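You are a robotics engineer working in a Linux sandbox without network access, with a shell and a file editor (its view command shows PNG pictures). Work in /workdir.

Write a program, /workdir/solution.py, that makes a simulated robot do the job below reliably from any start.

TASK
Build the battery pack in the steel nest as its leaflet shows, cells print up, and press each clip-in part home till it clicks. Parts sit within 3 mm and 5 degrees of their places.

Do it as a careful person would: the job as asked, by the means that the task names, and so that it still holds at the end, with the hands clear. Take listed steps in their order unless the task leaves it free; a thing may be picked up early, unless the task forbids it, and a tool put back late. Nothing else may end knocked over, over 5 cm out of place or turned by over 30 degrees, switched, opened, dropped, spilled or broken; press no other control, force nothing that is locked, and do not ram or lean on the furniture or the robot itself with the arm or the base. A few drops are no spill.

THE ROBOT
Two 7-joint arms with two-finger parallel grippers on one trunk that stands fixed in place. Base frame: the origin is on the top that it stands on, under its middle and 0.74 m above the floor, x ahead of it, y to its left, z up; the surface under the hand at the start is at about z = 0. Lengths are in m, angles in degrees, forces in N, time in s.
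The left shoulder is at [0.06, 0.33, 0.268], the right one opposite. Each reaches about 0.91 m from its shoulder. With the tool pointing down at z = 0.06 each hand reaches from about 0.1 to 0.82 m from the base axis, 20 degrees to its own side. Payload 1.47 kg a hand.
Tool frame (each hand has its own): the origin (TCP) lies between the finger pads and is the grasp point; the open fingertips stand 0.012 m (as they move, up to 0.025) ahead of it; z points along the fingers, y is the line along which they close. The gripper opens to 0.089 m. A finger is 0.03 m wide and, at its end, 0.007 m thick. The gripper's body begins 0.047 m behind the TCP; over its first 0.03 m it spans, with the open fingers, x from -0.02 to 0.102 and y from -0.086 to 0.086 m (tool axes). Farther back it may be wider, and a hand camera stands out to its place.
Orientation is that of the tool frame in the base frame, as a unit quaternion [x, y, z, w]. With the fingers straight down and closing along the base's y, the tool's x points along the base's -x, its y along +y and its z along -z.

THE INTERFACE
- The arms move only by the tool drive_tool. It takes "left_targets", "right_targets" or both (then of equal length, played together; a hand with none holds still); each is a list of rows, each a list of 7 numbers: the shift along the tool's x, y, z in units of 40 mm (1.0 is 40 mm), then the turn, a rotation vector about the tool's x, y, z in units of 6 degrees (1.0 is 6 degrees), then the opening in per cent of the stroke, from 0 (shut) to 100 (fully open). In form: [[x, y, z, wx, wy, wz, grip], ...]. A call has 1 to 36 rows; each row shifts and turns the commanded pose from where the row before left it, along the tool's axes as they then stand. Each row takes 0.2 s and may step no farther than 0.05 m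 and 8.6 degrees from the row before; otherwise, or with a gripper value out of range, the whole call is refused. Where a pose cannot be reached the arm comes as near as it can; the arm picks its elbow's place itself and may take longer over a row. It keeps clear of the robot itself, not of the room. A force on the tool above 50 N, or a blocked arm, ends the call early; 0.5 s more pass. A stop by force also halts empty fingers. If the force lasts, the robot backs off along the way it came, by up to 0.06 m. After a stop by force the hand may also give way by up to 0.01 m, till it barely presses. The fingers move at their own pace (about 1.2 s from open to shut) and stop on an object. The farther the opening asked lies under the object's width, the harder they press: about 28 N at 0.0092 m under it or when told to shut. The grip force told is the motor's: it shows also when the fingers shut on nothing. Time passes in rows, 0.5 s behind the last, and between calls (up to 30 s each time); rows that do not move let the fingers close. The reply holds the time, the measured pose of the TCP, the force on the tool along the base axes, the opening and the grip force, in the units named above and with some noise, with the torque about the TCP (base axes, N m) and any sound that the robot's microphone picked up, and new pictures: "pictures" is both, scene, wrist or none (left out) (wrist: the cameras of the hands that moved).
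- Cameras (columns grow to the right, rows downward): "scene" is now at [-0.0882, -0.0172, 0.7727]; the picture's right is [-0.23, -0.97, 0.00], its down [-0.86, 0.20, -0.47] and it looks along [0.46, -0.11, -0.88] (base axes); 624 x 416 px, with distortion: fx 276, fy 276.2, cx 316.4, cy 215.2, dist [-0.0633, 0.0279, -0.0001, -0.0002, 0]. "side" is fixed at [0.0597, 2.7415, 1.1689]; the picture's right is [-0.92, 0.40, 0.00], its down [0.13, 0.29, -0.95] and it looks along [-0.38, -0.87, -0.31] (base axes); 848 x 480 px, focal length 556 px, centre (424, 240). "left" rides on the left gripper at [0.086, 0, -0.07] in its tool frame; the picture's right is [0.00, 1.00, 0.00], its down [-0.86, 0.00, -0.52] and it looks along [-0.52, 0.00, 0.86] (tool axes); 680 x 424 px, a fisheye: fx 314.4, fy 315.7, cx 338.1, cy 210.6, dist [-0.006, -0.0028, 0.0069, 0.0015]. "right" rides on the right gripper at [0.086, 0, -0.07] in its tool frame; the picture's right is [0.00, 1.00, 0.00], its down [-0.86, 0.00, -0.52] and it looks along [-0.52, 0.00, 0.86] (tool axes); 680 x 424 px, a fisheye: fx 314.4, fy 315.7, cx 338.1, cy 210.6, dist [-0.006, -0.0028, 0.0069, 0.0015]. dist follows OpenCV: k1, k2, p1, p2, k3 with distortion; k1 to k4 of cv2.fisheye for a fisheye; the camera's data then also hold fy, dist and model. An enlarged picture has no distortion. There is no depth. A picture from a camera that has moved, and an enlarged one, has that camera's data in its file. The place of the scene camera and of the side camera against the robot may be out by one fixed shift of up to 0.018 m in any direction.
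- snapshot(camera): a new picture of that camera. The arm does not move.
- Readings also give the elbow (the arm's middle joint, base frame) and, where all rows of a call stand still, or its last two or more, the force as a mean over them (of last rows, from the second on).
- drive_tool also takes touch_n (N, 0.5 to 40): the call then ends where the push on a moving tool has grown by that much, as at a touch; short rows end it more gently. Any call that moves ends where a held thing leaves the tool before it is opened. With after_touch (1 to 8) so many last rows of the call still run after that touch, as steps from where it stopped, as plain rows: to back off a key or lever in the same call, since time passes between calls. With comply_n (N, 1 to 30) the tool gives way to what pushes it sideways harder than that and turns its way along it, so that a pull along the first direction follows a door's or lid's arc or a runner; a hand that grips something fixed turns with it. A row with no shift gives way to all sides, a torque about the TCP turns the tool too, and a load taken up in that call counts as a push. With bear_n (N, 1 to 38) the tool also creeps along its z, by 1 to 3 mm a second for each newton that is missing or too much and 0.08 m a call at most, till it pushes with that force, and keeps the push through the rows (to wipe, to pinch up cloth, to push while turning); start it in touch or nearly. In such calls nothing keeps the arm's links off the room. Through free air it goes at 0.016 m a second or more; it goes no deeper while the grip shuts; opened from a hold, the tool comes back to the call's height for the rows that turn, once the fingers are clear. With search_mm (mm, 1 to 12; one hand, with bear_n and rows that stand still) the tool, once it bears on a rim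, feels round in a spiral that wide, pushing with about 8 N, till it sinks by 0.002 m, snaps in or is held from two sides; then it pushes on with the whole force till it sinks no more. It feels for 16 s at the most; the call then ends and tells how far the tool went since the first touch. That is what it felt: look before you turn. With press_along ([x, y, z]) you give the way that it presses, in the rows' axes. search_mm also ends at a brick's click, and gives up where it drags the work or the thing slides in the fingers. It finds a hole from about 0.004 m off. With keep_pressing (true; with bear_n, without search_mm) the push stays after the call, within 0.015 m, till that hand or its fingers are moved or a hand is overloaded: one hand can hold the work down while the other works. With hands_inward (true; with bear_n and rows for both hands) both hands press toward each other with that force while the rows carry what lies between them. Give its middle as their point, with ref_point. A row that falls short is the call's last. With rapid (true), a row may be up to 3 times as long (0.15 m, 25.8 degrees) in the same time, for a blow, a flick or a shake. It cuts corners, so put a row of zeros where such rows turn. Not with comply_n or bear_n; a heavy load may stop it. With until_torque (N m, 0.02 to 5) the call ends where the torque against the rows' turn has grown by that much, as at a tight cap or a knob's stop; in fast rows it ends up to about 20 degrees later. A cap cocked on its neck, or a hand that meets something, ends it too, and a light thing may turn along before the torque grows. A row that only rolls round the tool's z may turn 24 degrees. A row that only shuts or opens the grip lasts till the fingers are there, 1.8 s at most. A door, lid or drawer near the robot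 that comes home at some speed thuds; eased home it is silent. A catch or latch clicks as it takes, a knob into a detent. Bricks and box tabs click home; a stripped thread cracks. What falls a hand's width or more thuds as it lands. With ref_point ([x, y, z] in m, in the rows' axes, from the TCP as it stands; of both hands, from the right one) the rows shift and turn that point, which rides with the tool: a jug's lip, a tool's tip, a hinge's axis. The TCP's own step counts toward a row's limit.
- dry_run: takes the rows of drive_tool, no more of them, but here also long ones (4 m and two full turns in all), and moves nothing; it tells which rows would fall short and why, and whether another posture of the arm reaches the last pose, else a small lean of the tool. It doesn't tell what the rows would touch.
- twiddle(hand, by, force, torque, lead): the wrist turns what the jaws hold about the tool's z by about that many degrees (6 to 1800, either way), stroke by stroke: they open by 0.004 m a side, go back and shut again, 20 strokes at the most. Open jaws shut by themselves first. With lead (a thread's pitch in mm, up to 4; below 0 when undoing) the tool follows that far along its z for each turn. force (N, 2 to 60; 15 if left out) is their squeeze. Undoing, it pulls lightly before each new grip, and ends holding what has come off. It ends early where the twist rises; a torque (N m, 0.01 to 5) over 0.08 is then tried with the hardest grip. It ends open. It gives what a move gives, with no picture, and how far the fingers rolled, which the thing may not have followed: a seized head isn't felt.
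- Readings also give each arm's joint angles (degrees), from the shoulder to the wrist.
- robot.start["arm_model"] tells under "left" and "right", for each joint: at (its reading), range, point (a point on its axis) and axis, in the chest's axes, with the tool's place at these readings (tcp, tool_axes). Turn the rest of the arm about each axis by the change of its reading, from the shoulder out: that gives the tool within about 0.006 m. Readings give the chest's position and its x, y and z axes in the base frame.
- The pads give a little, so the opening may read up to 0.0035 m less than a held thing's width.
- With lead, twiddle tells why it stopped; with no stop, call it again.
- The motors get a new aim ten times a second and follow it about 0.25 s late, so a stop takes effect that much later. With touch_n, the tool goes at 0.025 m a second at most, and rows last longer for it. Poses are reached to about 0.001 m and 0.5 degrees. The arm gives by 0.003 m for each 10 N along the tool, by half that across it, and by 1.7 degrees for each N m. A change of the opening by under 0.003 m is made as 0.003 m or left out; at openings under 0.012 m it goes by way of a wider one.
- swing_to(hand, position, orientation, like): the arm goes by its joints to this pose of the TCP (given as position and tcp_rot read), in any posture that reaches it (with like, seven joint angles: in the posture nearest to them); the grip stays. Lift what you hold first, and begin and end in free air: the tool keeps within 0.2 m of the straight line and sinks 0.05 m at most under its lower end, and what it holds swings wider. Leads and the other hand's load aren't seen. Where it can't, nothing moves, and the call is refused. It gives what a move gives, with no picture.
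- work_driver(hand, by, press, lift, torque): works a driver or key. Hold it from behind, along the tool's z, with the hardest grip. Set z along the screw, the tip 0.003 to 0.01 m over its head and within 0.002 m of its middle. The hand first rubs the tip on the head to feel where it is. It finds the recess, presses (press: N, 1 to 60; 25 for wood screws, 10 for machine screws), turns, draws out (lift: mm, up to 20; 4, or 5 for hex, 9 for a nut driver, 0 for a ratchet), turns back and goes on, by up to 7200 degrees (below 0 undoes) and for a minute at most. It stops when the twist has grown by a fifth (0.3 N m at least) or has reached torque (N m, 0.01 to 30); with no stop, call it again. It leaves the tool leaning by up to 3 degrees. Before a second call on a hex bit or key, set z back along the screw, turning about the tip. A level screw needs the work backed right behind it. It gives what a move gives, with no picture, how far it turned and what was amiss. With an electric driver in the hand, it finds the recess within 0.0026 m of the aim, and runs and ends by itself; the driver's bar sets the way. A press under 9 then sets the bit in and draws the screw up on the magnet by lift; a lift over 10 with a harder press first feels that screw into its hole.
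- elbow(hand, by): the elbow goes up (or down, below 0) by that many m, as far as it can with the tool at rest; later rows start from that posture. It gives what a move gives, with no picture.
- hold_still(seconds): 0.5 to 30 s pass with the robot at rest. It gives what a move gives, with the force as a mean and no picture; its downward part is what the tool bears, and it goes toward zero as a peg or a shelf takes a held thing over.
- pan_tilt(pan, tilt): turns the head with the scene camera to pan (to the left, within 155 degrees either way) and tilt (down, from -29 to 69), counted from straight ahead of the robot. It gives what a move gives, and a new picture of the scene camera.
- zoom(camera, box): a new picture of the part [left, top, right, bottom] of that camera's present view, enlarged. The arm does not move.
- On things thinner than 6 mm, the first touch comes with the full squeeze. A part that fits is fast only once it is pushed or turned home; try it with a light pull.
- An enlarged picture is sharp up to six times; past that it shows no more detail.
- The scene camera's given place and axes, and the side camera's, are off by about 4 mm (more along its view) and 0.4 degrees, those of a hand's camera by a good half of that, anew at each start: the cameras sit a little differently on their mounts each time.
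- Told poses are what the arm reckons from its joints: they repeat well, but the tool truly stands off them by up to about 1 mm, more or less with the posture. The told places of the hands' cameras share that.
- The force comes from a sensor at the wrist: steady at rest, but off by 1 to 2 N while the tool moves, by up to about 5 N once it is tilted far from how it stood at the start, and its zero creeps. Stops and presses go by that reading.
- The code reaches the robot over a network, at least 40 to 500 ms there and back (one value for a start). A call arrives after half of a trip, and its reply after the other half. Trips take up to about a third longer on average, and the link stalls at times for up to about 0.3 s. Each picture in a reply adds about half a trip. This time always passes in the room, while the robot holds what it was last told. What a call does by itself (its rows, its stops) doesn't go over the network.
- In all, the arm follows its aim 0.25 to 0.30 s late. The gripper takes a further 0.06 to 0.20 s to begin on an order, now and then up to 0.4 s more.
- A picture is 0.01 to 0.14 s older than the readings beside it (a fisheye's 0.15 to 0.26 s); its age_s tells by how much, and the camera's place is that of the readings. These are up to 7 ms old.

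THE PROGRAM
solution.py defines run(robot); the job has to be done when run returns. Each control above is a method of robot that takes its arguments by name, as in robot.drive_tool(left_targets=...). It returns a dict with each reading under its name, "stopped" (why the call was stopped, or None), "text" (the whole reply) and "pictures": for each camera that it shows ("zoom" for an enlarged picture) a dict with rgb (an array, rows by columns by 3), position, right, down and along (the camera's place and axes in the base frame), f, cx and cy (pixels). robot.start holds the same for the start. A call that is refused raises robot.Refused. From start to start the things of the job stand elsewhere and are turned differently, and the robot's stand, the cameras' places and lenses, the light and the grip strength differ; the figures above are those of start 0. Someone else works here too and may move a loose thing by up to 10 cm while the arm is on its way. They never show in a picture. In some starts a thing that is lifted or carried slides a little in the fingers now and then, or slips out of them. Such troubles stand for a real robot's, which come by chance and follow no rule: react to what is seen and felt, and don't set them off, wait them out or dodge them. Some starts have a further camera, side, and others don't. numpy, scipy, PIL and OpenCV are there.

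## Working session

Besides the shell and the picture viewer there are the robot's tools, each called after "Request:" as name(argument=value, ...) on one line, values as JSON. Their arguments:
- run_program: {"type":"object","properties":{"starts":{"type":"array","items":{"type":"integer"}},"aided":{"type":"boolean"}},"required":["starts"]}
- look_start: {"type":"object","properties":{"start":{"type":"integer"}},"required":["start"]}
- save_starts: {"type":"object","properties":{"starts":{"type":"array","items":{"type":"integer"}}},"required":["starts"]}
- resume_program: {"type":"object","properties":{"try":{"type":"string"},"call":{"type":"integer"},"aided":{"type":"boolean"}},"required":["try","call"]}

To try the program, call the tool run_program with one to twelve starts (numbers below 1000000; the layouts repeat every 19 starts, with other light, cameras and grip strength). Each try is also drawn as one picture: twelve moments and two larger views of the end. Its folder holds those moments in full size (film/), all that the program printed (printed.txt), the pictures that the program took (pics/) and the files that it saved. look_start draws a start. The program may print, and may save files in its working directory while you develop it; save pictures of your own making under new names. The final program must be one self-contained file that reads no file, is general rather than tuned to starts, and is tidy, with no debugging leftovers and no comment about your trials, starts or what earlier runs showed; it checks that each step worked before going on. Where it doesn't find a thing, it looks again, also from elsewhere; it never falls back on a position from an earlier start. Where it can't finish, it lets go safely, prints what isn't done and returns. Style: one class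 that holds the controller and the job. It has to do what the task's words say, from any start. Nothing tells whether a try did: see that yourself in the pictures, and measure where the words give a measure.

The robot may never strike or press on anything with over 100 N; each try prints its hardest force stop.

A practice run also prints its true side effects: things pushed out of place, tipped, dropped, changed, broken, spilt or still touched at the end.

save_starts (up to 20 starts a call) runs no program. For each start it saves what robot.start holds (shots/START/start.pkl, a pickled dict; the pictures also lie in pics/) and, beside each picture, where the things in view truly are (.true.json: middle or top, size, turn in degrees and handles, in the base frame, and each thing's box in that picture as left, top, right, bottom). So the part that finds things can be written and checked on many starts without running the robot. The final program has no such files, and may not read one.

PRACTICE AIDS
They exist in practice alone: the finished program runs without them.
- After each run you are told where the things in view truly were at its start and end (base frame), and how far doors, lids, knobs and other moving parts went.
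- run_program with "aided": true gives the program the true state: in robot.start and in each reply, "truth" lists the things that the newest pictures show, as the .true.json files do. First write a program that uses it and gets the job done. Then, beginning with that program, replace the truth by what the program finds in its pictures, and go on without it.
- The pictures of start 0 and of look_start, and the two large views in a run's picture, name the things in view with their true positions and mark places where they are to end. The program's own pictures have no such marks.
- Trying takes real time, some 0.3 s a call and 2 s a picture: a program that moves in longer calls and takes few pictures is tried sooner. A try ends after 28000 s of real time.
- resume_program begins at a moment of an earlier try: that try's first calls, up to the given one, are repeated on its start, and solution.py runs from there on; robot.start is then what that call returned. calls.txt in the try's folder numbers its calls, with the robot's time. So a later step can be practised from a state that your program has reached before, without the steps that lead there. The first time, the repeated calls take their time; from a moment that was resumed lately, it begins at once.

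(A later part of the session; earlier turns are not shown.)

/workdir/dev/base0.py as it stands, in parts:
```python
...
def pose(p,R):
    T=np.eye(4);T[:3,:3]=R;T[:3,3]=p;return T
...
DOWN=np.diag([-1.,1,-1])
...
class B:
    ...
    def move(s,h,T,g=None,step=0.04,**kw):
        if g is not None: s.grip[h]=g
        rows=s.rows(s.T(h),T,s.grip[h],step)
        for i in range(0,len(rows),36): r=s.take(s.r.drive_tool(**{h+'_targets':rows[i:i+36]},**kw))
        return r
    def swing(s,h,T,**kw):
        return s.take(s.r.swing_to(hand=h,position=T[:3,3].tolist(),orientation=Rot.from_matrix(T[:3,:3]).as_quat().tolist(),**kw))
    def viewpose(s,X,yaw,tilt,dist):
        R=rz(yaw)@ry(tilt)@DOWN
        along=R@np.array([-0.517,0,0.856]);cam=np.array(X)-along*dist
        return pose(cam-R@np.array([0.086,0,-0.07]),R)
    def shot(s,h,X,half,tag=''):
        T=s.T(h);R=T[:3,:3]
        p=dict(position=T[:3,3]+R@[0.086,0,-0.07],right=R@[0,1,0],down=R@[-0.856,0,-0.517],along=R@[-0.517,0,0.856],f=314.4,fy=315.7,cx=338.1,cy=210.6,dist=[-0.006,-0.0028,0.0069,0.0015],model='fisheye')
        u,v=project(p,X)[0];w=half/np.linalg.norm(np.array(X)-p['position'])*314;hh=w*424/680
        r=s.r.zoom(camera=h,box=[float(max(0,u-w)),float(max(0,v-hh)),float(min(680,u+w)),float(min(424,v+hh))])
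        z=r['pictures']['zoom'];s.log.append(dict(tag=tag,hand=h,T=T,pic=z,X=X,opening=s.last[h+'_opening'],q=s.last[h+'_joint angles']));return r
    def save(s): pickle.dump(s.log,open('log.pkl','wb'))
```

Request:
run_program(starts=[0], aided=true)

```text
start 0: the program ran to its end; ended at 156 s after 97 calls; force stops 0; side effects: none; picture: runs/003_start0/film.png
truly, at the start (base frame, m): pack chassis middle [0.26, 0.115, 0.023], turned -90.0 degrees; pack cell middle [0.242, -0.384, 0.009], turned -169.0 degrees; spacer pad middle [0.379, -0.159, 0.01], turned -165.0 degrees; pack cell middle [0.299, -0.241, 0.013], turned -90.0 degrees; protection board middle [0.447, -0.24, 0.021], turned -90.0 degrees; tab bridge middle [0.127, -0.209, 0.005], turned 111.0 degrees; terminal block middle [0.324, -0.327, 0.014], turned 154.0 degrees; fuse middle [0.411, -0.355, 0.011], turned -96.0 degrees; pack cover middle [0.437, 0.092, 0.023], turned 149.0 degrees; terminal cap middle [0.447, -0.315, 0.014], turned 17.0 degrees; pack kit board middle [0.335, -0.08, 0.008], turned -90.0 degrees; assembly nest middle [0.27, -0.08, 0.018], turned -90.0 degrees; new anvil middle [0.365, 0.25, 0.019], turned -90.0 degrees; anvil holder middle [0.365, 0.25, 0.005], turned -90.0 degrees; pack leaflet middle [0.643, -0.128, 0.133], turned -86.0 degrees; work t-shirt middle [0.134, -0.544, 0.046], its own corners (two of the hem, then the upper outer ends) [[0.092, -0.641, 0.002], [0.11, -0.61, 0.002], [0.174, -0.641, 0.031], [0.16, -0.639, 0.004]], the middle of its top edge [0.156, -0.485, 0.079], 12% lying open
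truly, at the end (base frame, m): pack chassis middle [0.26, 0.115, 0.023], turned -90.0 degrees; pack cell middle [0.242, -0.384, 0.009], turned -169.0 degrees; spacer pad middle [0.379, -0.159, 0.01], turned -165.0 degrees; pack cell middle [0.299, -0.241, 0.013], turned -90.0 degrees; protection board middle [0.447, -0.24, 0.021], turned -90.0 degrees; tab bridge middle [0.127, -0.209, 0.005], turned 111.0 degrees; terminal block middle [0.324, -0.327, 0.014], turned 154.0 degrees; fuse middle [0.411, -0.355, 0.011], turned -96.0 degrees; pack cover middle [0.437, 0.092, 0.023], turned 149.0 degrees; terminal cap middle [0.447, -0.315, 0.014], turned 17.0 degrees; assembly nest middle [0.27, -0.08, 0.018], turned -90.0 degrees; pack kit board middle [0.335, -0.08, 0.008], turned -90.0 degrees; stop bar middle [0.293, 0.4, 0.096], turned -90.0 degrees; upper die shoe middle [0.287, 0.4, 0.073], turned -90.0 degrees; knurled nut middle [0.242, 0.4, 0.055], turned -90.0 degrees; keeper plate middle [0.259, 0.4, 0.044], turned -90.0 degrees
ne [-62.3, -27.6, 85.6, 152.7, 55.7, 25.3, 155.6] 12.1
protection board 90 -15 [0.1 0.5 0.5] None [14.4, 0.9, -7.7, 144.3, 26.7, 36.1, 75.2] 17.5
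protection board -90 -15 [ 0.   0.3 -0.1] None [23.6, 5.0, -3.6, 137.7, -19.7, 44.4, -55.0] 24.1
protection board 135 0 [ 0.4 -0.1 -0.3] None [-77.4, -26.0, 92.7, 141.8, 39.0, 43.9, 30.6] 30.0
fuse 0 15 [-0.4  0.4  0.5] None [-105.9, -84.6, 84.8, 127.2, 70.3, 99.8, 125.5] 35.8
fuse 0 -15 [ 0.5  0.1 -0.6] None [-69.4, -32.1, 76.5, 160.1, 70.6, 30.6, 125.6] 41.1
fuse 90 -15 [-0.1  0.5  0.1] None [-4.5, -2.5, -7.0, 149.4, 23.5, 38.5, 59.5] 46.7
fuse -90 -15 [ 0.5 -0.5 -0.1] None [30.1, -4.1, -27.4, 151.1, -28.9, 36.7, -63.2] 53.5
fuse 180 -10 [-0.4  0.3 -0.6] None [-19.8, 1.5, 16.0, 143.1, -1.4, 45.5, -3.0] 59.0
terminal block 0 15 [-0.3  0.8  0.2] None [-88.4, -87.0, 81.3, 144.6, 69.2, 101.6, 125.1] 66.1
terminal block 0 -15 [-0.4 -0.6 -0.8] None [59.5, -15.7, -44.1, 157.6, 141.3, -23.9, 49.4] 74.5
terminal block 90 -15 [-0.8 -0.1  0.1] None [94.1, -61.8, -82.9, 145.8, 121.3, -58.6, -36.4] 80.5
terminal block -90 -15 [0.1 0.3 0.6] None [136.8, -21.7, -108.4, 142.7, 133.2, -49.3, 155.6] 88.1
terminal block 180 -10 [-0.6 -0.8 -0.5] None [-60.8, 38.3, 78.2, 135.1, 137.0, -56.4, -131.3] 97.5
terminal cap 0 15 [ 0.1  0.8 -0.2] None [-34.0, 59.2, 61.7, 91.8, 133.7, -76.5, 38.7] 105.0
terminal cap 0 -15 [0.9 0.6 1.1] None [-52.0, 22.8, 69.2, 133.6, 129.5, -32.5, 55.1] 110.1
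terminal cap 90 -15 [-0.6 -0.8 -0.4] None [-63.8, 67.5, 86.8, 117.7, 119.1, -65.6, -42.1] 115.9
terminal cap -90 -15 [ 0.3 -0.1 -0.2] None [-25.6, 38.4, 53.5, 114.7, 127.6, -60.8, 148.1] 123.5
terminal cap 135 0 [-0.3  0.6 -0.2] None [-45.7, 42.1, 67.9, 117.7, 131.0, -55.2, -86.4] 132.1
assembly nest 0 15 [-0.8 -0.6 -0.3] None [-8.2, 36.2, 66.2, 114.7, 156.5, -60.8, 69.2] 138.8
assembly nest 0 -15 [ 0.6 -0.7 -0. ] None [-8.3, 44.1, 97.7, 145.7, 112.8, -67.5, 135.9] 143.7
assembly nest 90 -15 [-0.7  0.1  0.3] None [-21.2, -57.4, 60.6, 163.3, 69.1, 69.2, 78.7] 150.2
assembly nest -90 -15 [-0.6 -0.5  0.3] None [58.4, -1.1, 0.3, 137.4, -9.2, 56.8, -25.4] 155.8
1.49 times; it has an f, cx and cy of its own dict_keys(['stopped', 'text', '1.49 times; it has an f, cx and cy of its own', 'truth', 'pictures']) {'position': array([0.2683, 0.063 , 0.1563]), 'right': array([ 1.    , -0.0016,  0.    ]), 'down': array([-0.0011, -0.6947,  0.7193]), 'along': array([-0.0011, -0.7193, -0.6947]), 'f': 467.6, 'cx': 337.4, 'cy': 341.1, 'age_s': 0.184, 'rgb': (680, 680, 3)}
```

```bash
cd /workdir; ls runs; cat runs/*/printed.txt | tail -28 | cut -c1-600
```

```text
002_start0
003_start0
9.92 times; it has an f, cx and cy of its own {'position': array([-0.0882, -0.0172,  0.7727]), 'right': array([-0.232 , -0.9727,  0.    ]), 'down': array([-0.8564,  0.2043, -0.4742]), 'along': array([ 0.4612, -0.11  , -0.8804]), 'f': 2737.0, 'cx': 985.1, 'cy': -61.1, 'age_s': 0.021, 'rgb': (414, 624, 3)}
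8.73 times; it has an f, cx and cy of its own {'position': array([-0.0882, -0.0172,  0.7727]), 'right': array([-0.232 , -0.9727,  0.    ]), 'down': array([-0.8564,  0.2043, -0.4742]), 'along': array([ 0.4612, -0.11  , -0.8804]), 'f': 2410.5, 'cx': 886.7, 'cy': 415.3, 'age_s': 0.034, 'rgb': (414, 624, 3)}
/workdir/runs/003_start0
protection board 0 15 [-0.2 -0.5 -0.6] None [-100.0, -90.8, 80.7, 116.9, 76.8, 110.6, 140.5] 6.5
protection board 0 -15 [-0.  -0.1 -0.6] None [-62.3, -27.6, 85.6, 152.7, 55.7, 25.3, 155.6] 12.1
protection board 90 -15 [0.1 0.5 0.5] None [14.4, 0.9, -7.7, 144.3, 26.7, 36.1, 75.2] 17.5
protection board -90 -15 [ 0.   0.3 -0.1] None [23.6, 5.0, -3.6, 137.7, -19.7, 44.4, -55.0] 24.1
protection board 135 0 [ 0.4 -0.1 -0.3] None [-77.4, -26.0, 92.7, 141.8, 39.0, 43.9, 30.6] 30.0
fuse 0 15 [-0.4  0.4  0.5] None [-105.9, -84.6, 84.8, 127.2, 70.3, 99.8, 125.5] 35.8
fuse 0 -15 [ 0.5  0.1 -0.6] None [-69.4, -32.1, 76.5, 160.1, 70.6, 30.6, 125.6] 41.1
fuse 90 -15 [-0.1  0.5  0.1] None [-4.5, -2.5, -7.0, 149.4, 23.5, 38.5, 59.5] 46.7
fuse -90 -15 [ 0.5 -0.5 -0.1] None [30.1, -4.1, -27.4, 151.1, -28.9, 36.7, -63.2] 53.5
fuse 180 -10 [-0.4  0.3 -0.6] None [-19.8, 1.5, 16.0, 143.1, -1.4, 45.5, -3.0] 59.0
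terminal block 0 15 [-0.3  0.8  0.2] None [-88.4, -87.0, 81.3, 144.6, 69.2, 101.6, 125.1] 66.1
terminal block 0 -15 [-0.4 -0.6 -0.8] None [59.5, -15.7, -44.1, 157.6, 141.3, -23.9, 49.4] 74.5
terminal block 90 -15 [-0.8 -0.1  0.1] None [94.1, -61.8, -82.9, 145.8, 121.3, -58.6, -36.4] 80.5
terminal block -90 -15 [0.1 0.3 0.6] None [136.8, -21.7, -108.4, 142.7, 133.2, -49.3, 155.6] 88.1
terminal block 180 -10 [-0.6 -0.8 -0.5] None [-60.8, 38.3, 78.2, 135.1, 137.0, -56.4, -131.3] 97.5
terminal cap 0 15 [ 0.1  0.8 -0.2] None [-34.0, 59.2, 61.7, 91.8, 133.7, -76.5, 38.7] 105.0
terminal cap 0 -15 [0.9 0.6 1.1] None [-52.0, 22.8, 69.2, 133.6, 129.5, -32.5, 55.1] 110.1
terminal cap 90 -15 [-0.6 -0.8 -0.4] None [-63.8, 67.5, 86.8, 117.7, 119.1, -65.6, -42.1] 115.9
terminal cap -90 -15 [ 0.3 -0.1 -0.2] None [-25.6, 38.4, 53.5, 114.7, 127.6, -60.8, 148.1] 123.5
terminal cap 135 0 [-0.3  0.6 -0.2] None [-45.7, 42.1, 67.9, 117.7, 131.0, -55.2, -86.4] 132.1
assembly nest 0 15 [-0.8 -0.6 -0.3] None [-8.2, 36.2, 66.2, 114.7, 156.5, -60.8, 69.2] 138.8
assembly nest 0 -15 [ 0.6 -0.7 -0. ] None [-8.3, 44.1, 97.7, 145.7, 112.8, -67.5, 135.9] 143.7
assembly nest 90 -15 [-0.7  0.1  0.3] None [-21.2, -57.4, 60.6, 163.3, 69.1, 69.2, 78.7] 150.2
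assembly nest -90 -15 [-0.6 -0.5  0.3] None [58.4, -1.1, 0.3, 137.4, -9.2, 56.8, -25.4] 155.8
1.49 times; it has an f, cx and cy of its own dict_keys(['stopped', 'text', '1.49 times; it has an f, cx and cy of its own', 'truth', 'pictures']) {'position': array([0.2683, 0.063 , 0.1563]), 'right': array([ 1.    , -0.0016,  0.    ]), 'down': array([-0.0011, -0.6947,  0.7193]), 'along': array([-0.0011, -0.7193, -0.6947]), 'f': 467.6, 'cx': 337.4, 'cy': 341.1, 'age_s': 0.184, 'rgb': (680, 680, 3)}
```

```bash
cd /workdir; cat > dev/mlog.py <<'E'
import sys,pickle,numpy as np,cv2
from PIL import Image
log=pickle.load(open(sys.argv[1]+'/log.pkl','rb'))
idx=eval(sys.argv[2]); n=int(sys.argv[3]); sc=float(sys.argv[4]) if len(sys.argv)>4 else 1; gam=float(sys.argv[5]) if len(sys.argv)>5 else 1
ims=[]
for i in idx:
    e=log[i];im=e['pic']['rgb']; im=(255*(im/255.)**gam).astype(np.uint8)
    im=cv2.resize(im,None,fx=sc,fy=sc,interpolation=cv2.INTER_AREA)
    cv2.putText(im,f"{i} {e['tag']} f{e['pic']['f']:.0f}",(4,14),0,0.5,(255,255,0),1);ims.append(Image.fromarray(im))
w=max(i.width for i in ims); h=max(i.height for i in ims)
W=Image.new('RGB',(w*n,h*((len(ims)+n-1)//n)))
for k,i in enumerate(ims): W.paste(i,((k%n)*w,(k//n)*h))
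W.save('dev/a.png')
E
python3 dev/mlog.py runs/003_start0 "range(0,15)" 5 0.56 0.75
```

```text
(no output)
```

View /workdir/dev/a.png

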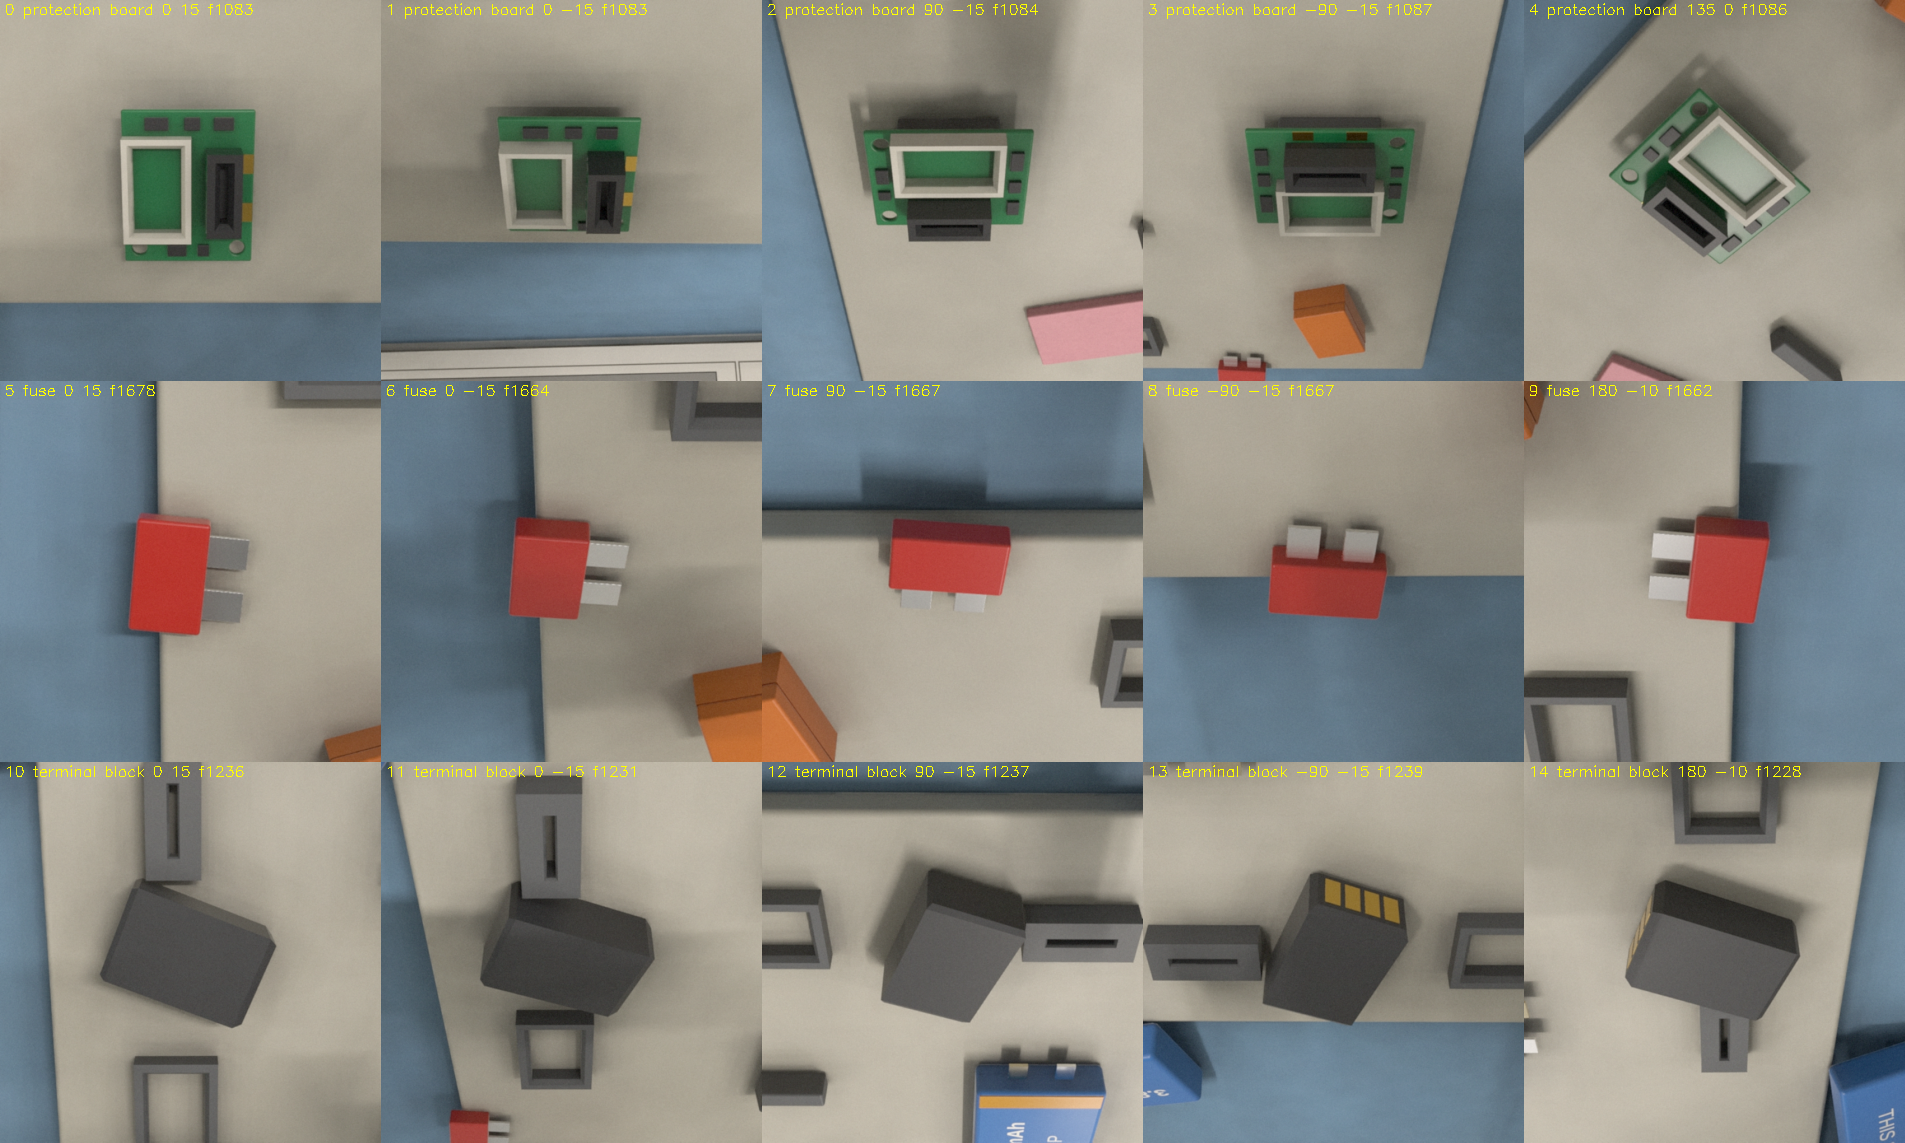

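```bash
cd /workdir; cat >> dev/base0.py <<'E'
    def fk(s,h,q):
        m=s.r.start['arm_model'][h];R=np.eye(3);t=np.zeros(3);pts=[];ax=[]
        for p,a,d in zip(m['point'],m['axis'],np.radians(np.array(q)-m['at'])):
            p=np.array(p);a=np.array(a)/np.linalg.norm(a);pts.append(R@p+t);ax.append(R@a)
            Q=Rot.from_rotvec(a*d).as_matrix();t=t+R@(p-Q@p);R=R@Q
        c=np.array(s.r.start['chest position'])
        return pose(R@m['tcp']+t+c,R@np.array(m['tool_axes']).T),np.array(pts)+c,np.array(ax)
    def ik(s,h,T,q0):
        q=np.array(q0,float);rg=np.array(s.r.start['arm_model'][h]['range'])
        for it in range(80):
            F,p,a=s.fk(h,q);e=np.r_[T[:3,3]-F[:3,3],0.3*Rot.from_matrix(T[:3,:3]@F[:3,:3].T).as_rotvec()]
            J=np.r_[np.cross(a,F[:3,3]-p).T,0.3*a.T];Ji=J.T@np.linalg.inv(J@J.T+1e-4*np.eye(6))
            g=np.zeros(7);g[2]=-np.radians(q[2])*0.3;g[4]=-np.radians(q[4])*0.1
            dq=Ji@e+((np.eye(7)-Ji@J)@g if it<60 else 0);dq*=min(1,0.4/np.abs(dq).max());q=q+np.degrees(dq)
            q[6]=(q[6]+180)%360-180
            q=np.clip(q,rg[:,0]+2,rg[:,1]-2)
        return q,np.linalg.norm(e)
    def go(s,h,T):
        sh=np.array([0.06,0.33 if h=='left' else -0.33]);d=T[:2,3]-sh;az=np.degrees(np.arctan2(d[1],d[0]))
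        q,e=s.ik(h,T,[-az if h=='left' else az,0,0,120,0,60,0])
        return s.swing(h,T,like=[float(v) for v in q]),q,e
E
cat dev/base0.py > solution.py; cat >> solution.py <<'E'
def run(robot):
    b=B(robot)
    tr={}
    for t in robot.start['truth']: tr[t['name']]=t
    b.go('right',pose([0.3,-0.45,0.3],DOWN))
    def views(name,h,half,dist,vs,X=None):
        X=np.array(tr[name]['centre']) if X is None else np.array(X)
        for yaw,tilt in vs:
            T=b.viewpose(X,yaw,tilt,dist)
            up=b.T(h);up[2,3]=max(0.15,up[2,3]);b.move(h,up)
            U=T.copy();U[2,3]=0.16
            try: r,q,e=b.go(h,U)
            except robot.Refused as e: print('refused',name,yaw,e);continue
            q1=r[h+'_joint angles']
            r=b.move(h,T)
            print(name,yaw,tilt,np.round((b.T(h)[:3,3]-T[:3,3])*1000,1),r['stopped'],np.round(q),round(e,4),q1,r[h+'_joint angles'],r['clock'])
            r=b.shot(h,X,half,f'{name} {yaw} {tilt}')
    V=[(0,25),(0,-15),(90,-15),(-90,-15),(-150,-15)]
    views('pack chassis','left',0.09,0.19,V)
    views('pack chassis','left',0.04,0.15,V,X=[0.26,0.075,0.02])
    views('pack cover','left',0.09,0.2,[(0,25),(0,-15),(60,-15),(-90,-15)])
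    views('assembly nest','left',0.11,0.2,[(0,25),(0,-15),(-90,-15),(-150,-15)])
    views('tab bridge','left',0.03,0.15,[(-90,25),(-90,-15),(-60,-20),(-150,-20),(150,-20)])
    b.move('left',pose([0.2,-0.1,0.2],b.T('left')[:3,:3]))
    b.go('left',pose([0.3,0.35,0.3],DOWN))
    views('pack cell','right',0.055,0.17,[(0,25),(0,-15),(90,-20),(-90,-15)])
    views('spacer pad','right',0.055,0.17,[(0,25),(0,-15),(90,-20),(-90,-15)])
    b.save()
E
```

```text
(no output)
```

Request:
run_program(starts=[0], aided=true)

```text
start 0: the program ran to its end; ended at 175 s after 117 calls; force stops 0; side effects: none; picture: runs/004_start0/film.png
truly, at the start (base frame, m): pack chassis middle [0.26, 0.115, 0.023], turned -90.0 degrees; pack cell middle [0.242, -0.384, 0.009], turned -169.0 degrees; spacer pad middle [0.379, -0.159, 0.01], turned -165.0 degrees; pack cell middle [0.299, -0.241, 0.013], turned -90.0 degrees; protection board middle [0.447, -0.24, 0.021], turned -90.0 degrees; tab bridge middle [0.127, -0.209, 0.005], turned 111.0 degrees; terminal block middle [0.324, -0.327, 0.014], turned 154.0 degrees; fuse middle [0.411, -0.355, 0.011], turned -96.0 degrees; pack cover middle [0.437, 0.092, 0.023], turned 149.0 degrees; terminal cap middle [0.447, -0.315, 0.014], turned 17.0 degrees; pack kit board middle [0.335, -0.08, 0.008], turned -90.0 degrees; assembly nest middle [0.27, -0.08, 0.018], turned -90.0 degrees; new anvil middle [0.365, 0.25, 0.019], turned -90.0 degrees; anvil holder middle [0.365, 0.25, 0.005], turned -90.0 degrees; pack leaflet middle [0.643, -0.128, 0.133], turned -86.0 degrees; work t-shirt middle [0.134, -0.544, 0.046], its own corners (two of the hem, then the upper outer ends) [[0.092, -0.641, 0.002],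 [0.11, -0.61, 0.002], [0.174, -0.641, 0.031], [0.16, -0.639, 0.004]], the middle of its top edge [0.156, -0.485, 0.079], 12% lying open
truly, at the end (base frame, m): pack chassis middle [0.26, 0.115, 0.023], turned -90.0 degrees; pack cell middle [0.242, -0.384, 0.009], turned -169.0 degrees; spacer pad middle [0.379, -0.159, 0.01], turned -165.0 degrees; pack cell middle [0.299, -0.241, 0.013], turned -90.0 degrees; protection board middle [0.447, -0.24, 0.021], turned -90.0 degrees; tab bridge middle [0.127, -0.209, 0.005], turned 111.0 degrees; terminal block middle [0.324, -0.327, 0.014], turned 154.0 degrees; fuse middle [0.411, -0.355, 0.011], turned -96.0 degrees; pack cover middle [0.437, 0.092, 0.023], turned 149.0 degrees; terminal cap middle [0.447, -0.315, 0.014], turned 17.0 degrees; pack kit board middle [0.335, -0.08, 0.008], turned -90.0 degrees; assembly nest middle [0.27, -0.08, 0.018], turned -90.0 degrees; stop bar middle [0.293, 0.4, 0.096], turned -90.0 degrees; upper die shoe middle [0.287, 0.4, 0.073], turned -90.0 degrees; pack leaflet middle [0.643, -0.128, 0.133], turned -86.0 degrees; knurled nut middle [0.242, 0.4, 0.055], turned -90.0 degrees
, -1.6, 2.3, 140.8, 23.3, 37.2, 94.4] 82.4
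assembly nest 0 25 [0.4 0.2 0.9] None [  49.   17.    2.  107.   20.   73. -137.] 0.0 [47.0, 16.7, 4.6, 107.3, 18.7, 73.1, -136.6] [46.7, 20.0, 5.1, 109.8, 19.0, 67.5, -138.2] 90.6
assembly nest 0 -15 [-0.7  0.3  0.2] None [ 73.  -3.   0. 134. -20.  46. -93.] 0.0 [62.0, -2.7, 11.4, 133.7, -19.5, 46.1, -93.3] [61.3, 3.0, 11.5, 136.1, -24.0, 39.2, -88.6] 95.2
assembly nest -90 -15 [ 0.2  0.4 -0.4] None [ 59. -11.  -2. 145.  14.  34. 137.] 0.0 [58.8, -11.3, -1.0, 145.2, 13.8, 33.9, 137.3] [59.5, -4.5, -0.8, 147.8, 18.2, 25.0, 132.8] 103.4
assembly nest -150 -15 [-0.   0.2  0.6] None [ 51.   5.   1. 124.  18.  55.  71.] 0.0 [55.7, 4.6, -4.5, 123.8, 18.7, 55.3, 69.9] [49.8, 9.4, 2.1, 126.3, 19.4, 48.4, 68.4] 108.3
refused tab bridge -90 it found no way there; nothing moved
refused tab bridge -90 it found no way there; nothing moved
refused tab bridge -60 it found no way there; nothing moved
refused tab bridge -150 it found no way there; nothing moved
refused tab bridge 150 it found no way there; nothing moved
pack cell 0 25 [-0.7  0.  -0.2] None [  14.  -11.   -0.  139.    6.   76. -169.] 0.0 [17.4, -10.7, -3.6, 138.8, 5.4, 76.2, -168.5] [17.6, -1.4, -3.6, 144.0, 6.6, 62.1, -170.2] 129.0
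pack cell 0 -15 [ 0.6  0.  -0.4] None [  26.  -65.    2.  177.   -6.   54. -150.] 0.0 [27.3, -64.5, 0.6, 177.0, -7.7, 54.5, -148.7] [63.3, -67.7, -55.8, 180.1, -71.2, 61.6, -110.2] 134.9
pack cell 90 -20 [-0.2  1.2  0.2] None [  3. -44.  -5. 167.  19.  59.  79.] 0.0 [2.5, -44.1, -4.5, 166.4, 19.5, 59.4, 79.0] [6.9, -30.7, -6.2, 172.7, 26.4, 40.5, 70.9] 142.5
pack cell -90 -15 [-0.6 -0.2  0.8] None [ 32. -30.   2. 156. -13.  63. -49.] 0.0 [33.2, -30.4, 1.2, 155.9, -13.1, 63.5, -49.2] [31.5, -19.5, 1.7, 161.7, -16.1, 47.6, -44.4] 148.8
spacer pad 0 25 [-0.5 -0.1 -1. ] None [  21.    8.    0.  118.    9.   78. -163.] 0.0 [22.2, 8.0, -1.4, 117.6, 9.1, 78.3, -163.0] [21.8, 15.6, -0.5, 122.6, 9.7, 65.8, -164.6] 155.4
spacer pad 0 -15 [0.8 0.5 0.3] None [  31.  -28.    3.  160.  -11.   37. -138.] 0.0 [31.6, -28.4, 2.1, 159.5, -12.2, 37.0, -137.7] [25.9, -14.3, 5.2, 164.0, -20.9, 18.3, -129.8] 160.1
spacer pad 90 -20 [-0.4 -0.6  0.5] None [ 19. -21.  -4. 153.  25.  46.  88.] 0.0 [17.3, -21.1, -2.7, 152.3, 25.8, 46.8, 87.1] [21.0, -8.9, -3.7, 156.3, 36.9, 31.9, 75.8] 168.4
spacer pad -90 -15 [1.  0.2 0.2] None [ 37.  -7.   1. 135. -13.  61. -45.] 0.0 [36.0, -6.6, 1.8, 135.2, -13.5, 61.4, -44.9] [35.0, 2.5, 1.7, 139.5, -16.0, 48.3, -41.5] 174.8
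```

```bash
cd /workdir; cat runs/004*/printed.txt | cut -c1-260 | head -24;python3 dev/mlog.py runs/004_start0 "range(0,10)" 4 0.7 0.6
```

```text
pack chassis 0 25 [-0.4 -0.8 -0.8] None [  34.   -8.   -1.  137.   14.   73. -153.] 0.0 [30.0, -8.4, 3.5, 136.9, 14.6, 73.3, -153.5] [30.3, -2.9, 4.0, 140.2, 15.4, 64.8, -155.1] 5.5
pack chassis 0 -15 [-0.5  0.1 -0.3] None [  58.  -44.    4.  168.  -13.   50. -111.] 0.0 [58.2, -44.6, 3.6, 167.7, -13.7, 50.1, -110.8] [55.9, -36.0, 5.0, 172.2, -16.5, 37.6, -107.3] 10.0
pack chassis 90 -15 [-0.1 -0.8  0.2] None [ 56. -14.   1. 142.  -9.  65. -29.] 0.0 [53.9, -13.6, 2.7, 141.5, -8.3, 65.1, -29.2] [53.3, -8.1, 3.3, 145.6, -9.8, 55.4, -27.0] 15.4
pack chassis -90 -15 [-0.8  0.   0.1] None [ 37. -46.  -4. 169.  13.  50. 117.] 0.0 [37.0, -46.2, -3.8, 168.7, 12.4, 49.5, 116.7] [39.1, -37.8, -5.3, 173.5, 15.9, 36.9, 112.4] 22.1
pack chassis -150 -15 [ 0.3 -0.8 -0.8] None [ 34. -22.  -2. 150.  14.  60.  54.] 0.0 [32.4, -22.3, -0.8, 150.1, 15.0, 60.3, 53.1] [32.9, -15.4, -0.4, 153.8, 17.4, 50.1, 50.2] 27.2
pack chassis 0 25 [ 0.5  0.3 -0.1] None [  38.   -3.   -0.  132.   16.   72. -150.] 0.0 [41.8, -3.2, -3.9, 131.8, 15.9, 72.4, -149.5] [41.6, 7.2, -2.7, 136.4, 18.3, 57.9, -154.0] 35.2
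pack chassis 0 -15 [-0.1 -0.6 -0.3] None [  56.  -31.    4.  160.  -16.   44. -110.] 0.0 [55.8, -30.9, 4.2, 159.7, -15.8, 44.3, -109.6] [50.0, -16.2, 7.4, 164.4, -24.9, 25.7, -101.1] 40.3
pack chassis 90 -15 [0.2 0.3 0. ] None [ 57. -12.   1. 140.  -9.  65. -28.] 0.0 [53.7, -11.9, 4.0, 139.9, -8.0, 65.0, -28.2] [52.6, -2.0, 4.5, 145.2, -10.5, 50.1, -25.3] 45.9
pack chassis -90 -15 [0.1 0.7 0. ] None [ 49. -33.  -4. 162.  13.  41. 127.] 0.0 [47.1, -33.4, -1.4, 162.2, 15.0, 41.2, 125.5] [52.7, -18.2, -4.0, 167.3, 24.3, 21.3, 116.7] 52.9
pack chassis -150 -15 [-1.2  1.   0.1] None [ 44. -20.  -2. 148.  16.  57.  63.] 0.0 [43.1, -19.4, -1.1, 148.2, 16.9, 57.1, 61.9] [44.0, -8.6, -0.2, 153.9, 21.7, 41.0, 56.9] 58.2
pack cover 0 25 [ 0.6 -0.5  0.4] None [  24.   22.    1.   99.   10.   82. -158.] 0.0 [22.2, 21.7, 3.5, 98.9, 9.5, 82.2, -157.4] [22.3, 24.7, 3.9, 100.9, 8.9, 77.5, -157.9] 66.1
pack cover 0 -15 [ 0.4 -0.3  0.4] None [  37.  -13.    2.  147.  -15.   36. -130.] 0.0 [36.2, -13.3, 2.5, 146.8, -15.1, 35.5, -129.9] [34.7, -7.1, 3.0, 149.0, -19.0, 27.5, -126.2] 70.7
pack cover 60 -15 [-0.2  0.8  0.4] None [ 44.   4.  -0. 125. -17.  57. -66.] 0.0 [34.7, 4.0, 9.6, 124.2, -18.1, 57.3, -65.2] [34.5, 7.6, 9.3, 127.6, -21.0, 50.2, -62.0] 75.6
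pack cover -90 -15 [ 0.1 -0.5  0.5] None [ 23.  -7.  -1. 138.  20.  44.  98.] 0.0 [19.9, -6.8, 1.9, 138.4, 20.2, 44.5, 97.8] [20.3, -1.6, 2.3, 140.8, 23.3, 37.2, 94.4] 82.4
assembly nest 0 25 [0.4 0.2 0.9] None [  49.   17.    2.  107.   20.   73. -137.] 0.0 [47.0, 16.7, 4.6, 107.3, 18.7, 73.1, -136.6] [46.7, 20.0, 5.1, 109.8, 19.0, 67.5, -138.2] 90.6
assembly nest 0 -15 [-0.7  0.3  0.2] None [ 73.  -3.   0. 134. -20.  46. -93.] 0.0 [62.0, -2.7, 11.4, 133.7, -19.5, 46.1, -93.3] [61.3, 3.0, 11.5, 136.1, -24.0, 39.2, -88.6] 95.2
assembly nest -90 -15 [ 0.2  0.4 -0.4] None [ 59. -11.  -2. 145.  14.  34. 137.] 0.0 [58.8, -11.3, -1.0, 145.2, 13.8, 33.9, 137.3] [59.5, -4.5, -0.8, 147.8, 18.2, 25.0, 132.8] 103.4
assembly nest -150 -15 [-0.   0.2  0.6] None [ 51.   5.   1. 124.  18.  55.  71.] 0.0 [55.7, 4.6, -4.5, 123.8, 18.7, 55.3, 69.9] [49.8, 9.4, 2.1, 126.3, 19.4, 48.4, 68.4] 108.3
refused tab bridge -90 it found no way there; nothing moved
refused tab bridge -90 it found no way there; nothing moved
refused tab bridge -60 it found no way there; nothing moved
refused tab bridge -150 it found no way there; nothing moved
refused tab bridge 150 it found no way there; nothing moved
pack cell 0 25 [-0.7  0.  -0.2] None [  14.  -11.   -0.  139.    6.   76. -169.] 0.0 [17.4, -10.7, -3.6, 138.8, 5.4, 76.2, -168.5] [17.6, -1.4, -3.6, 144.0, 6.6, 62.1, -170.2] 129.0
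```

View /workdir/dev/a.png

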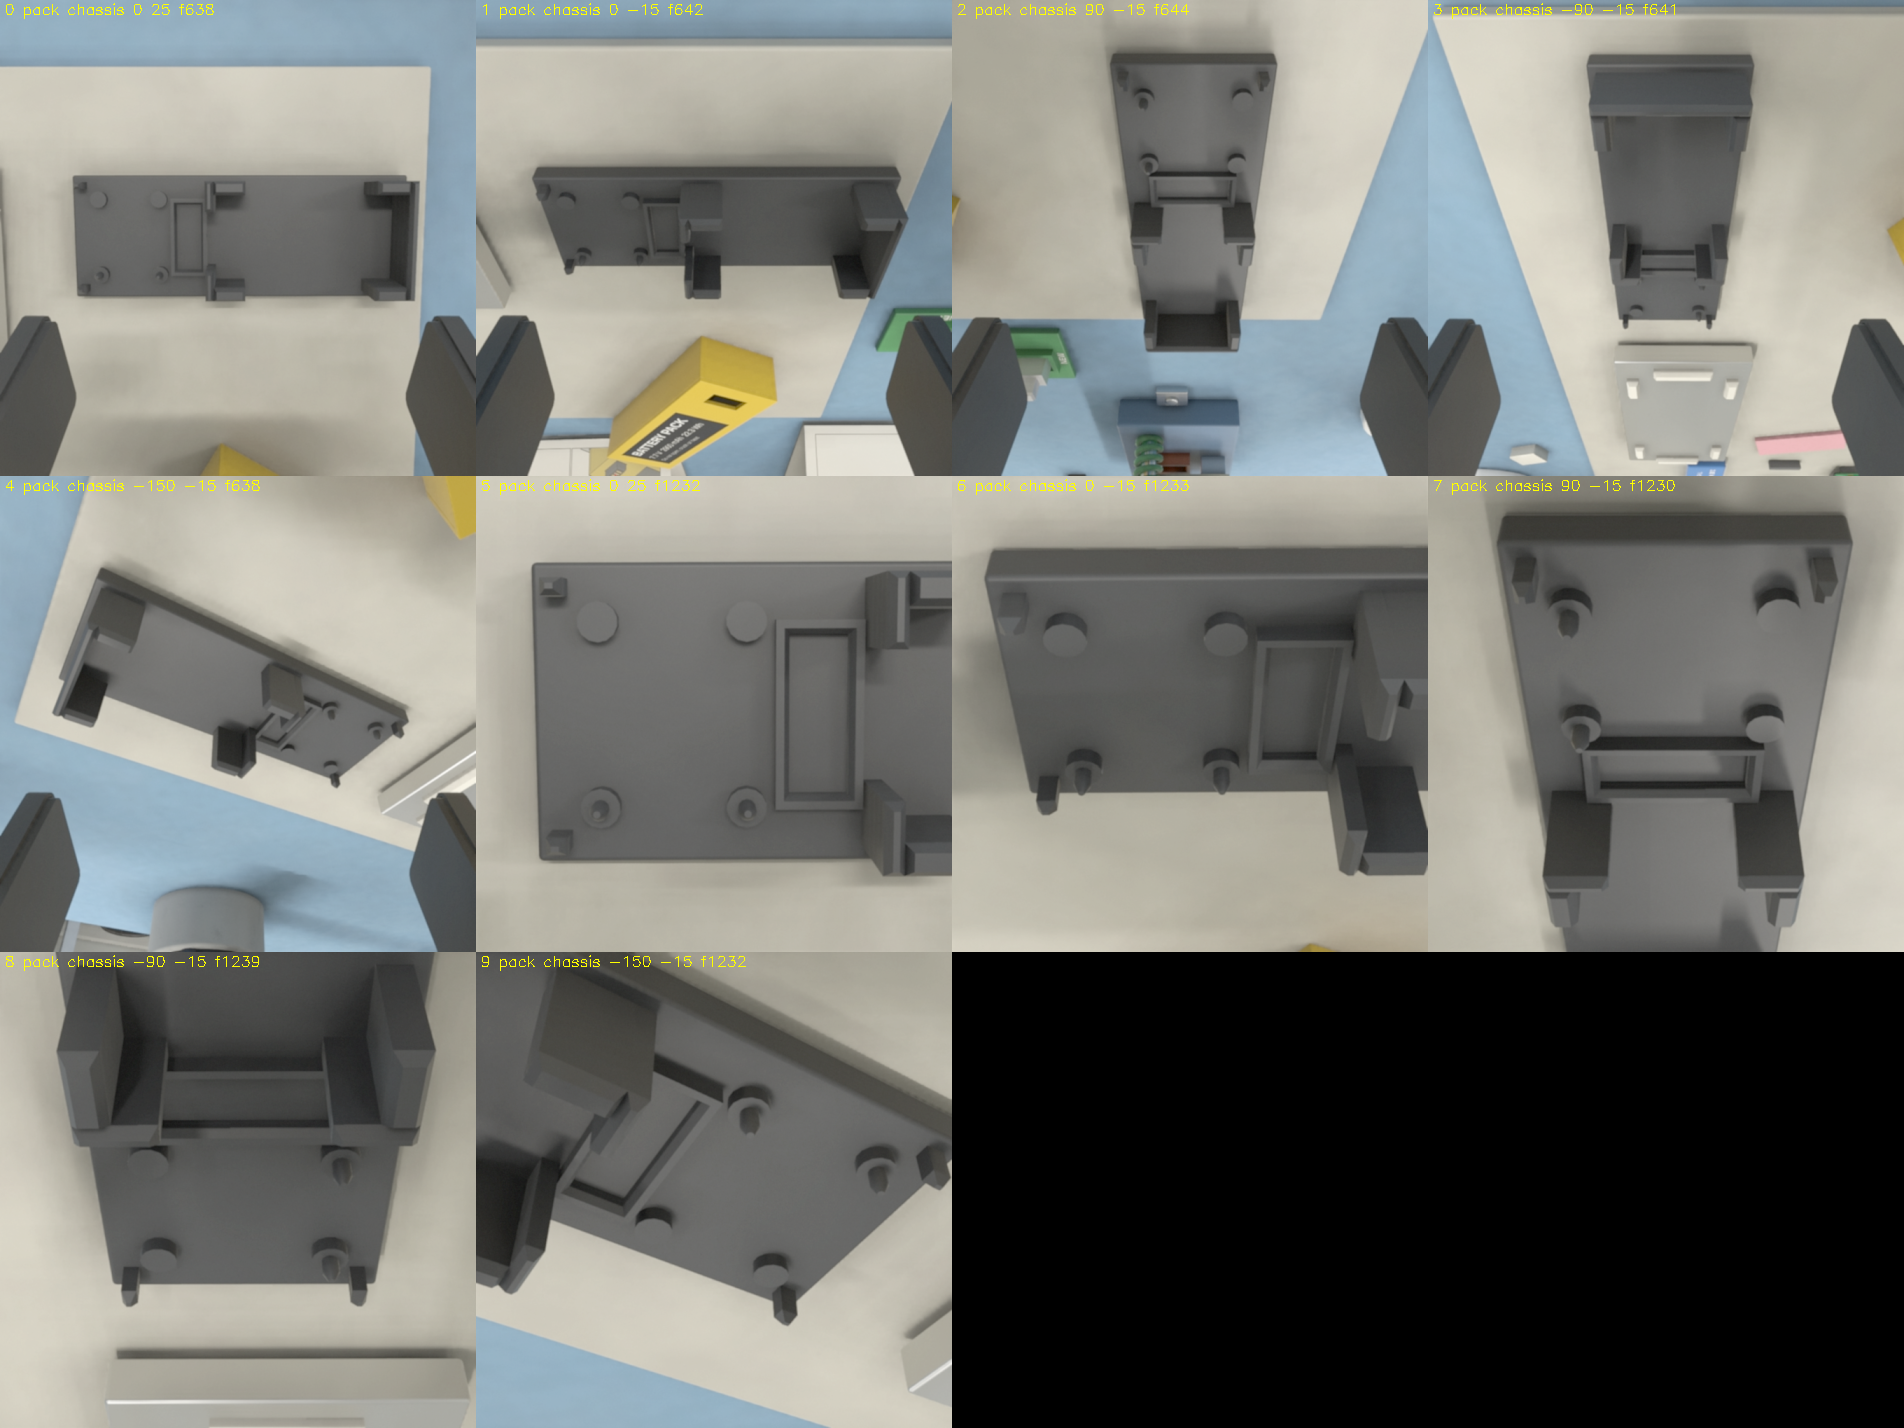

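```bash
cd /workdir; python3 dev/mlog.py runs/004_start0 "[10,11,14,15,16,18,19,20,21,22]" 5 0.52 0.8; cp dev/a.png dev/b.png;  python3 dev/mlog.py runs/003_start0 "range(15,20)" 5 0.52 0.8; python3 -c "
from PIL import Image
a=Image.open('dev/a.png');b=Image.open('dev/b.png');W=Image.new('RGB',(b.width,a.height+b.height));W.paste(b,(0,0));W.paste(a,(0,b.height));W.save('dev/a.png')"
```

```text
(no output)
```

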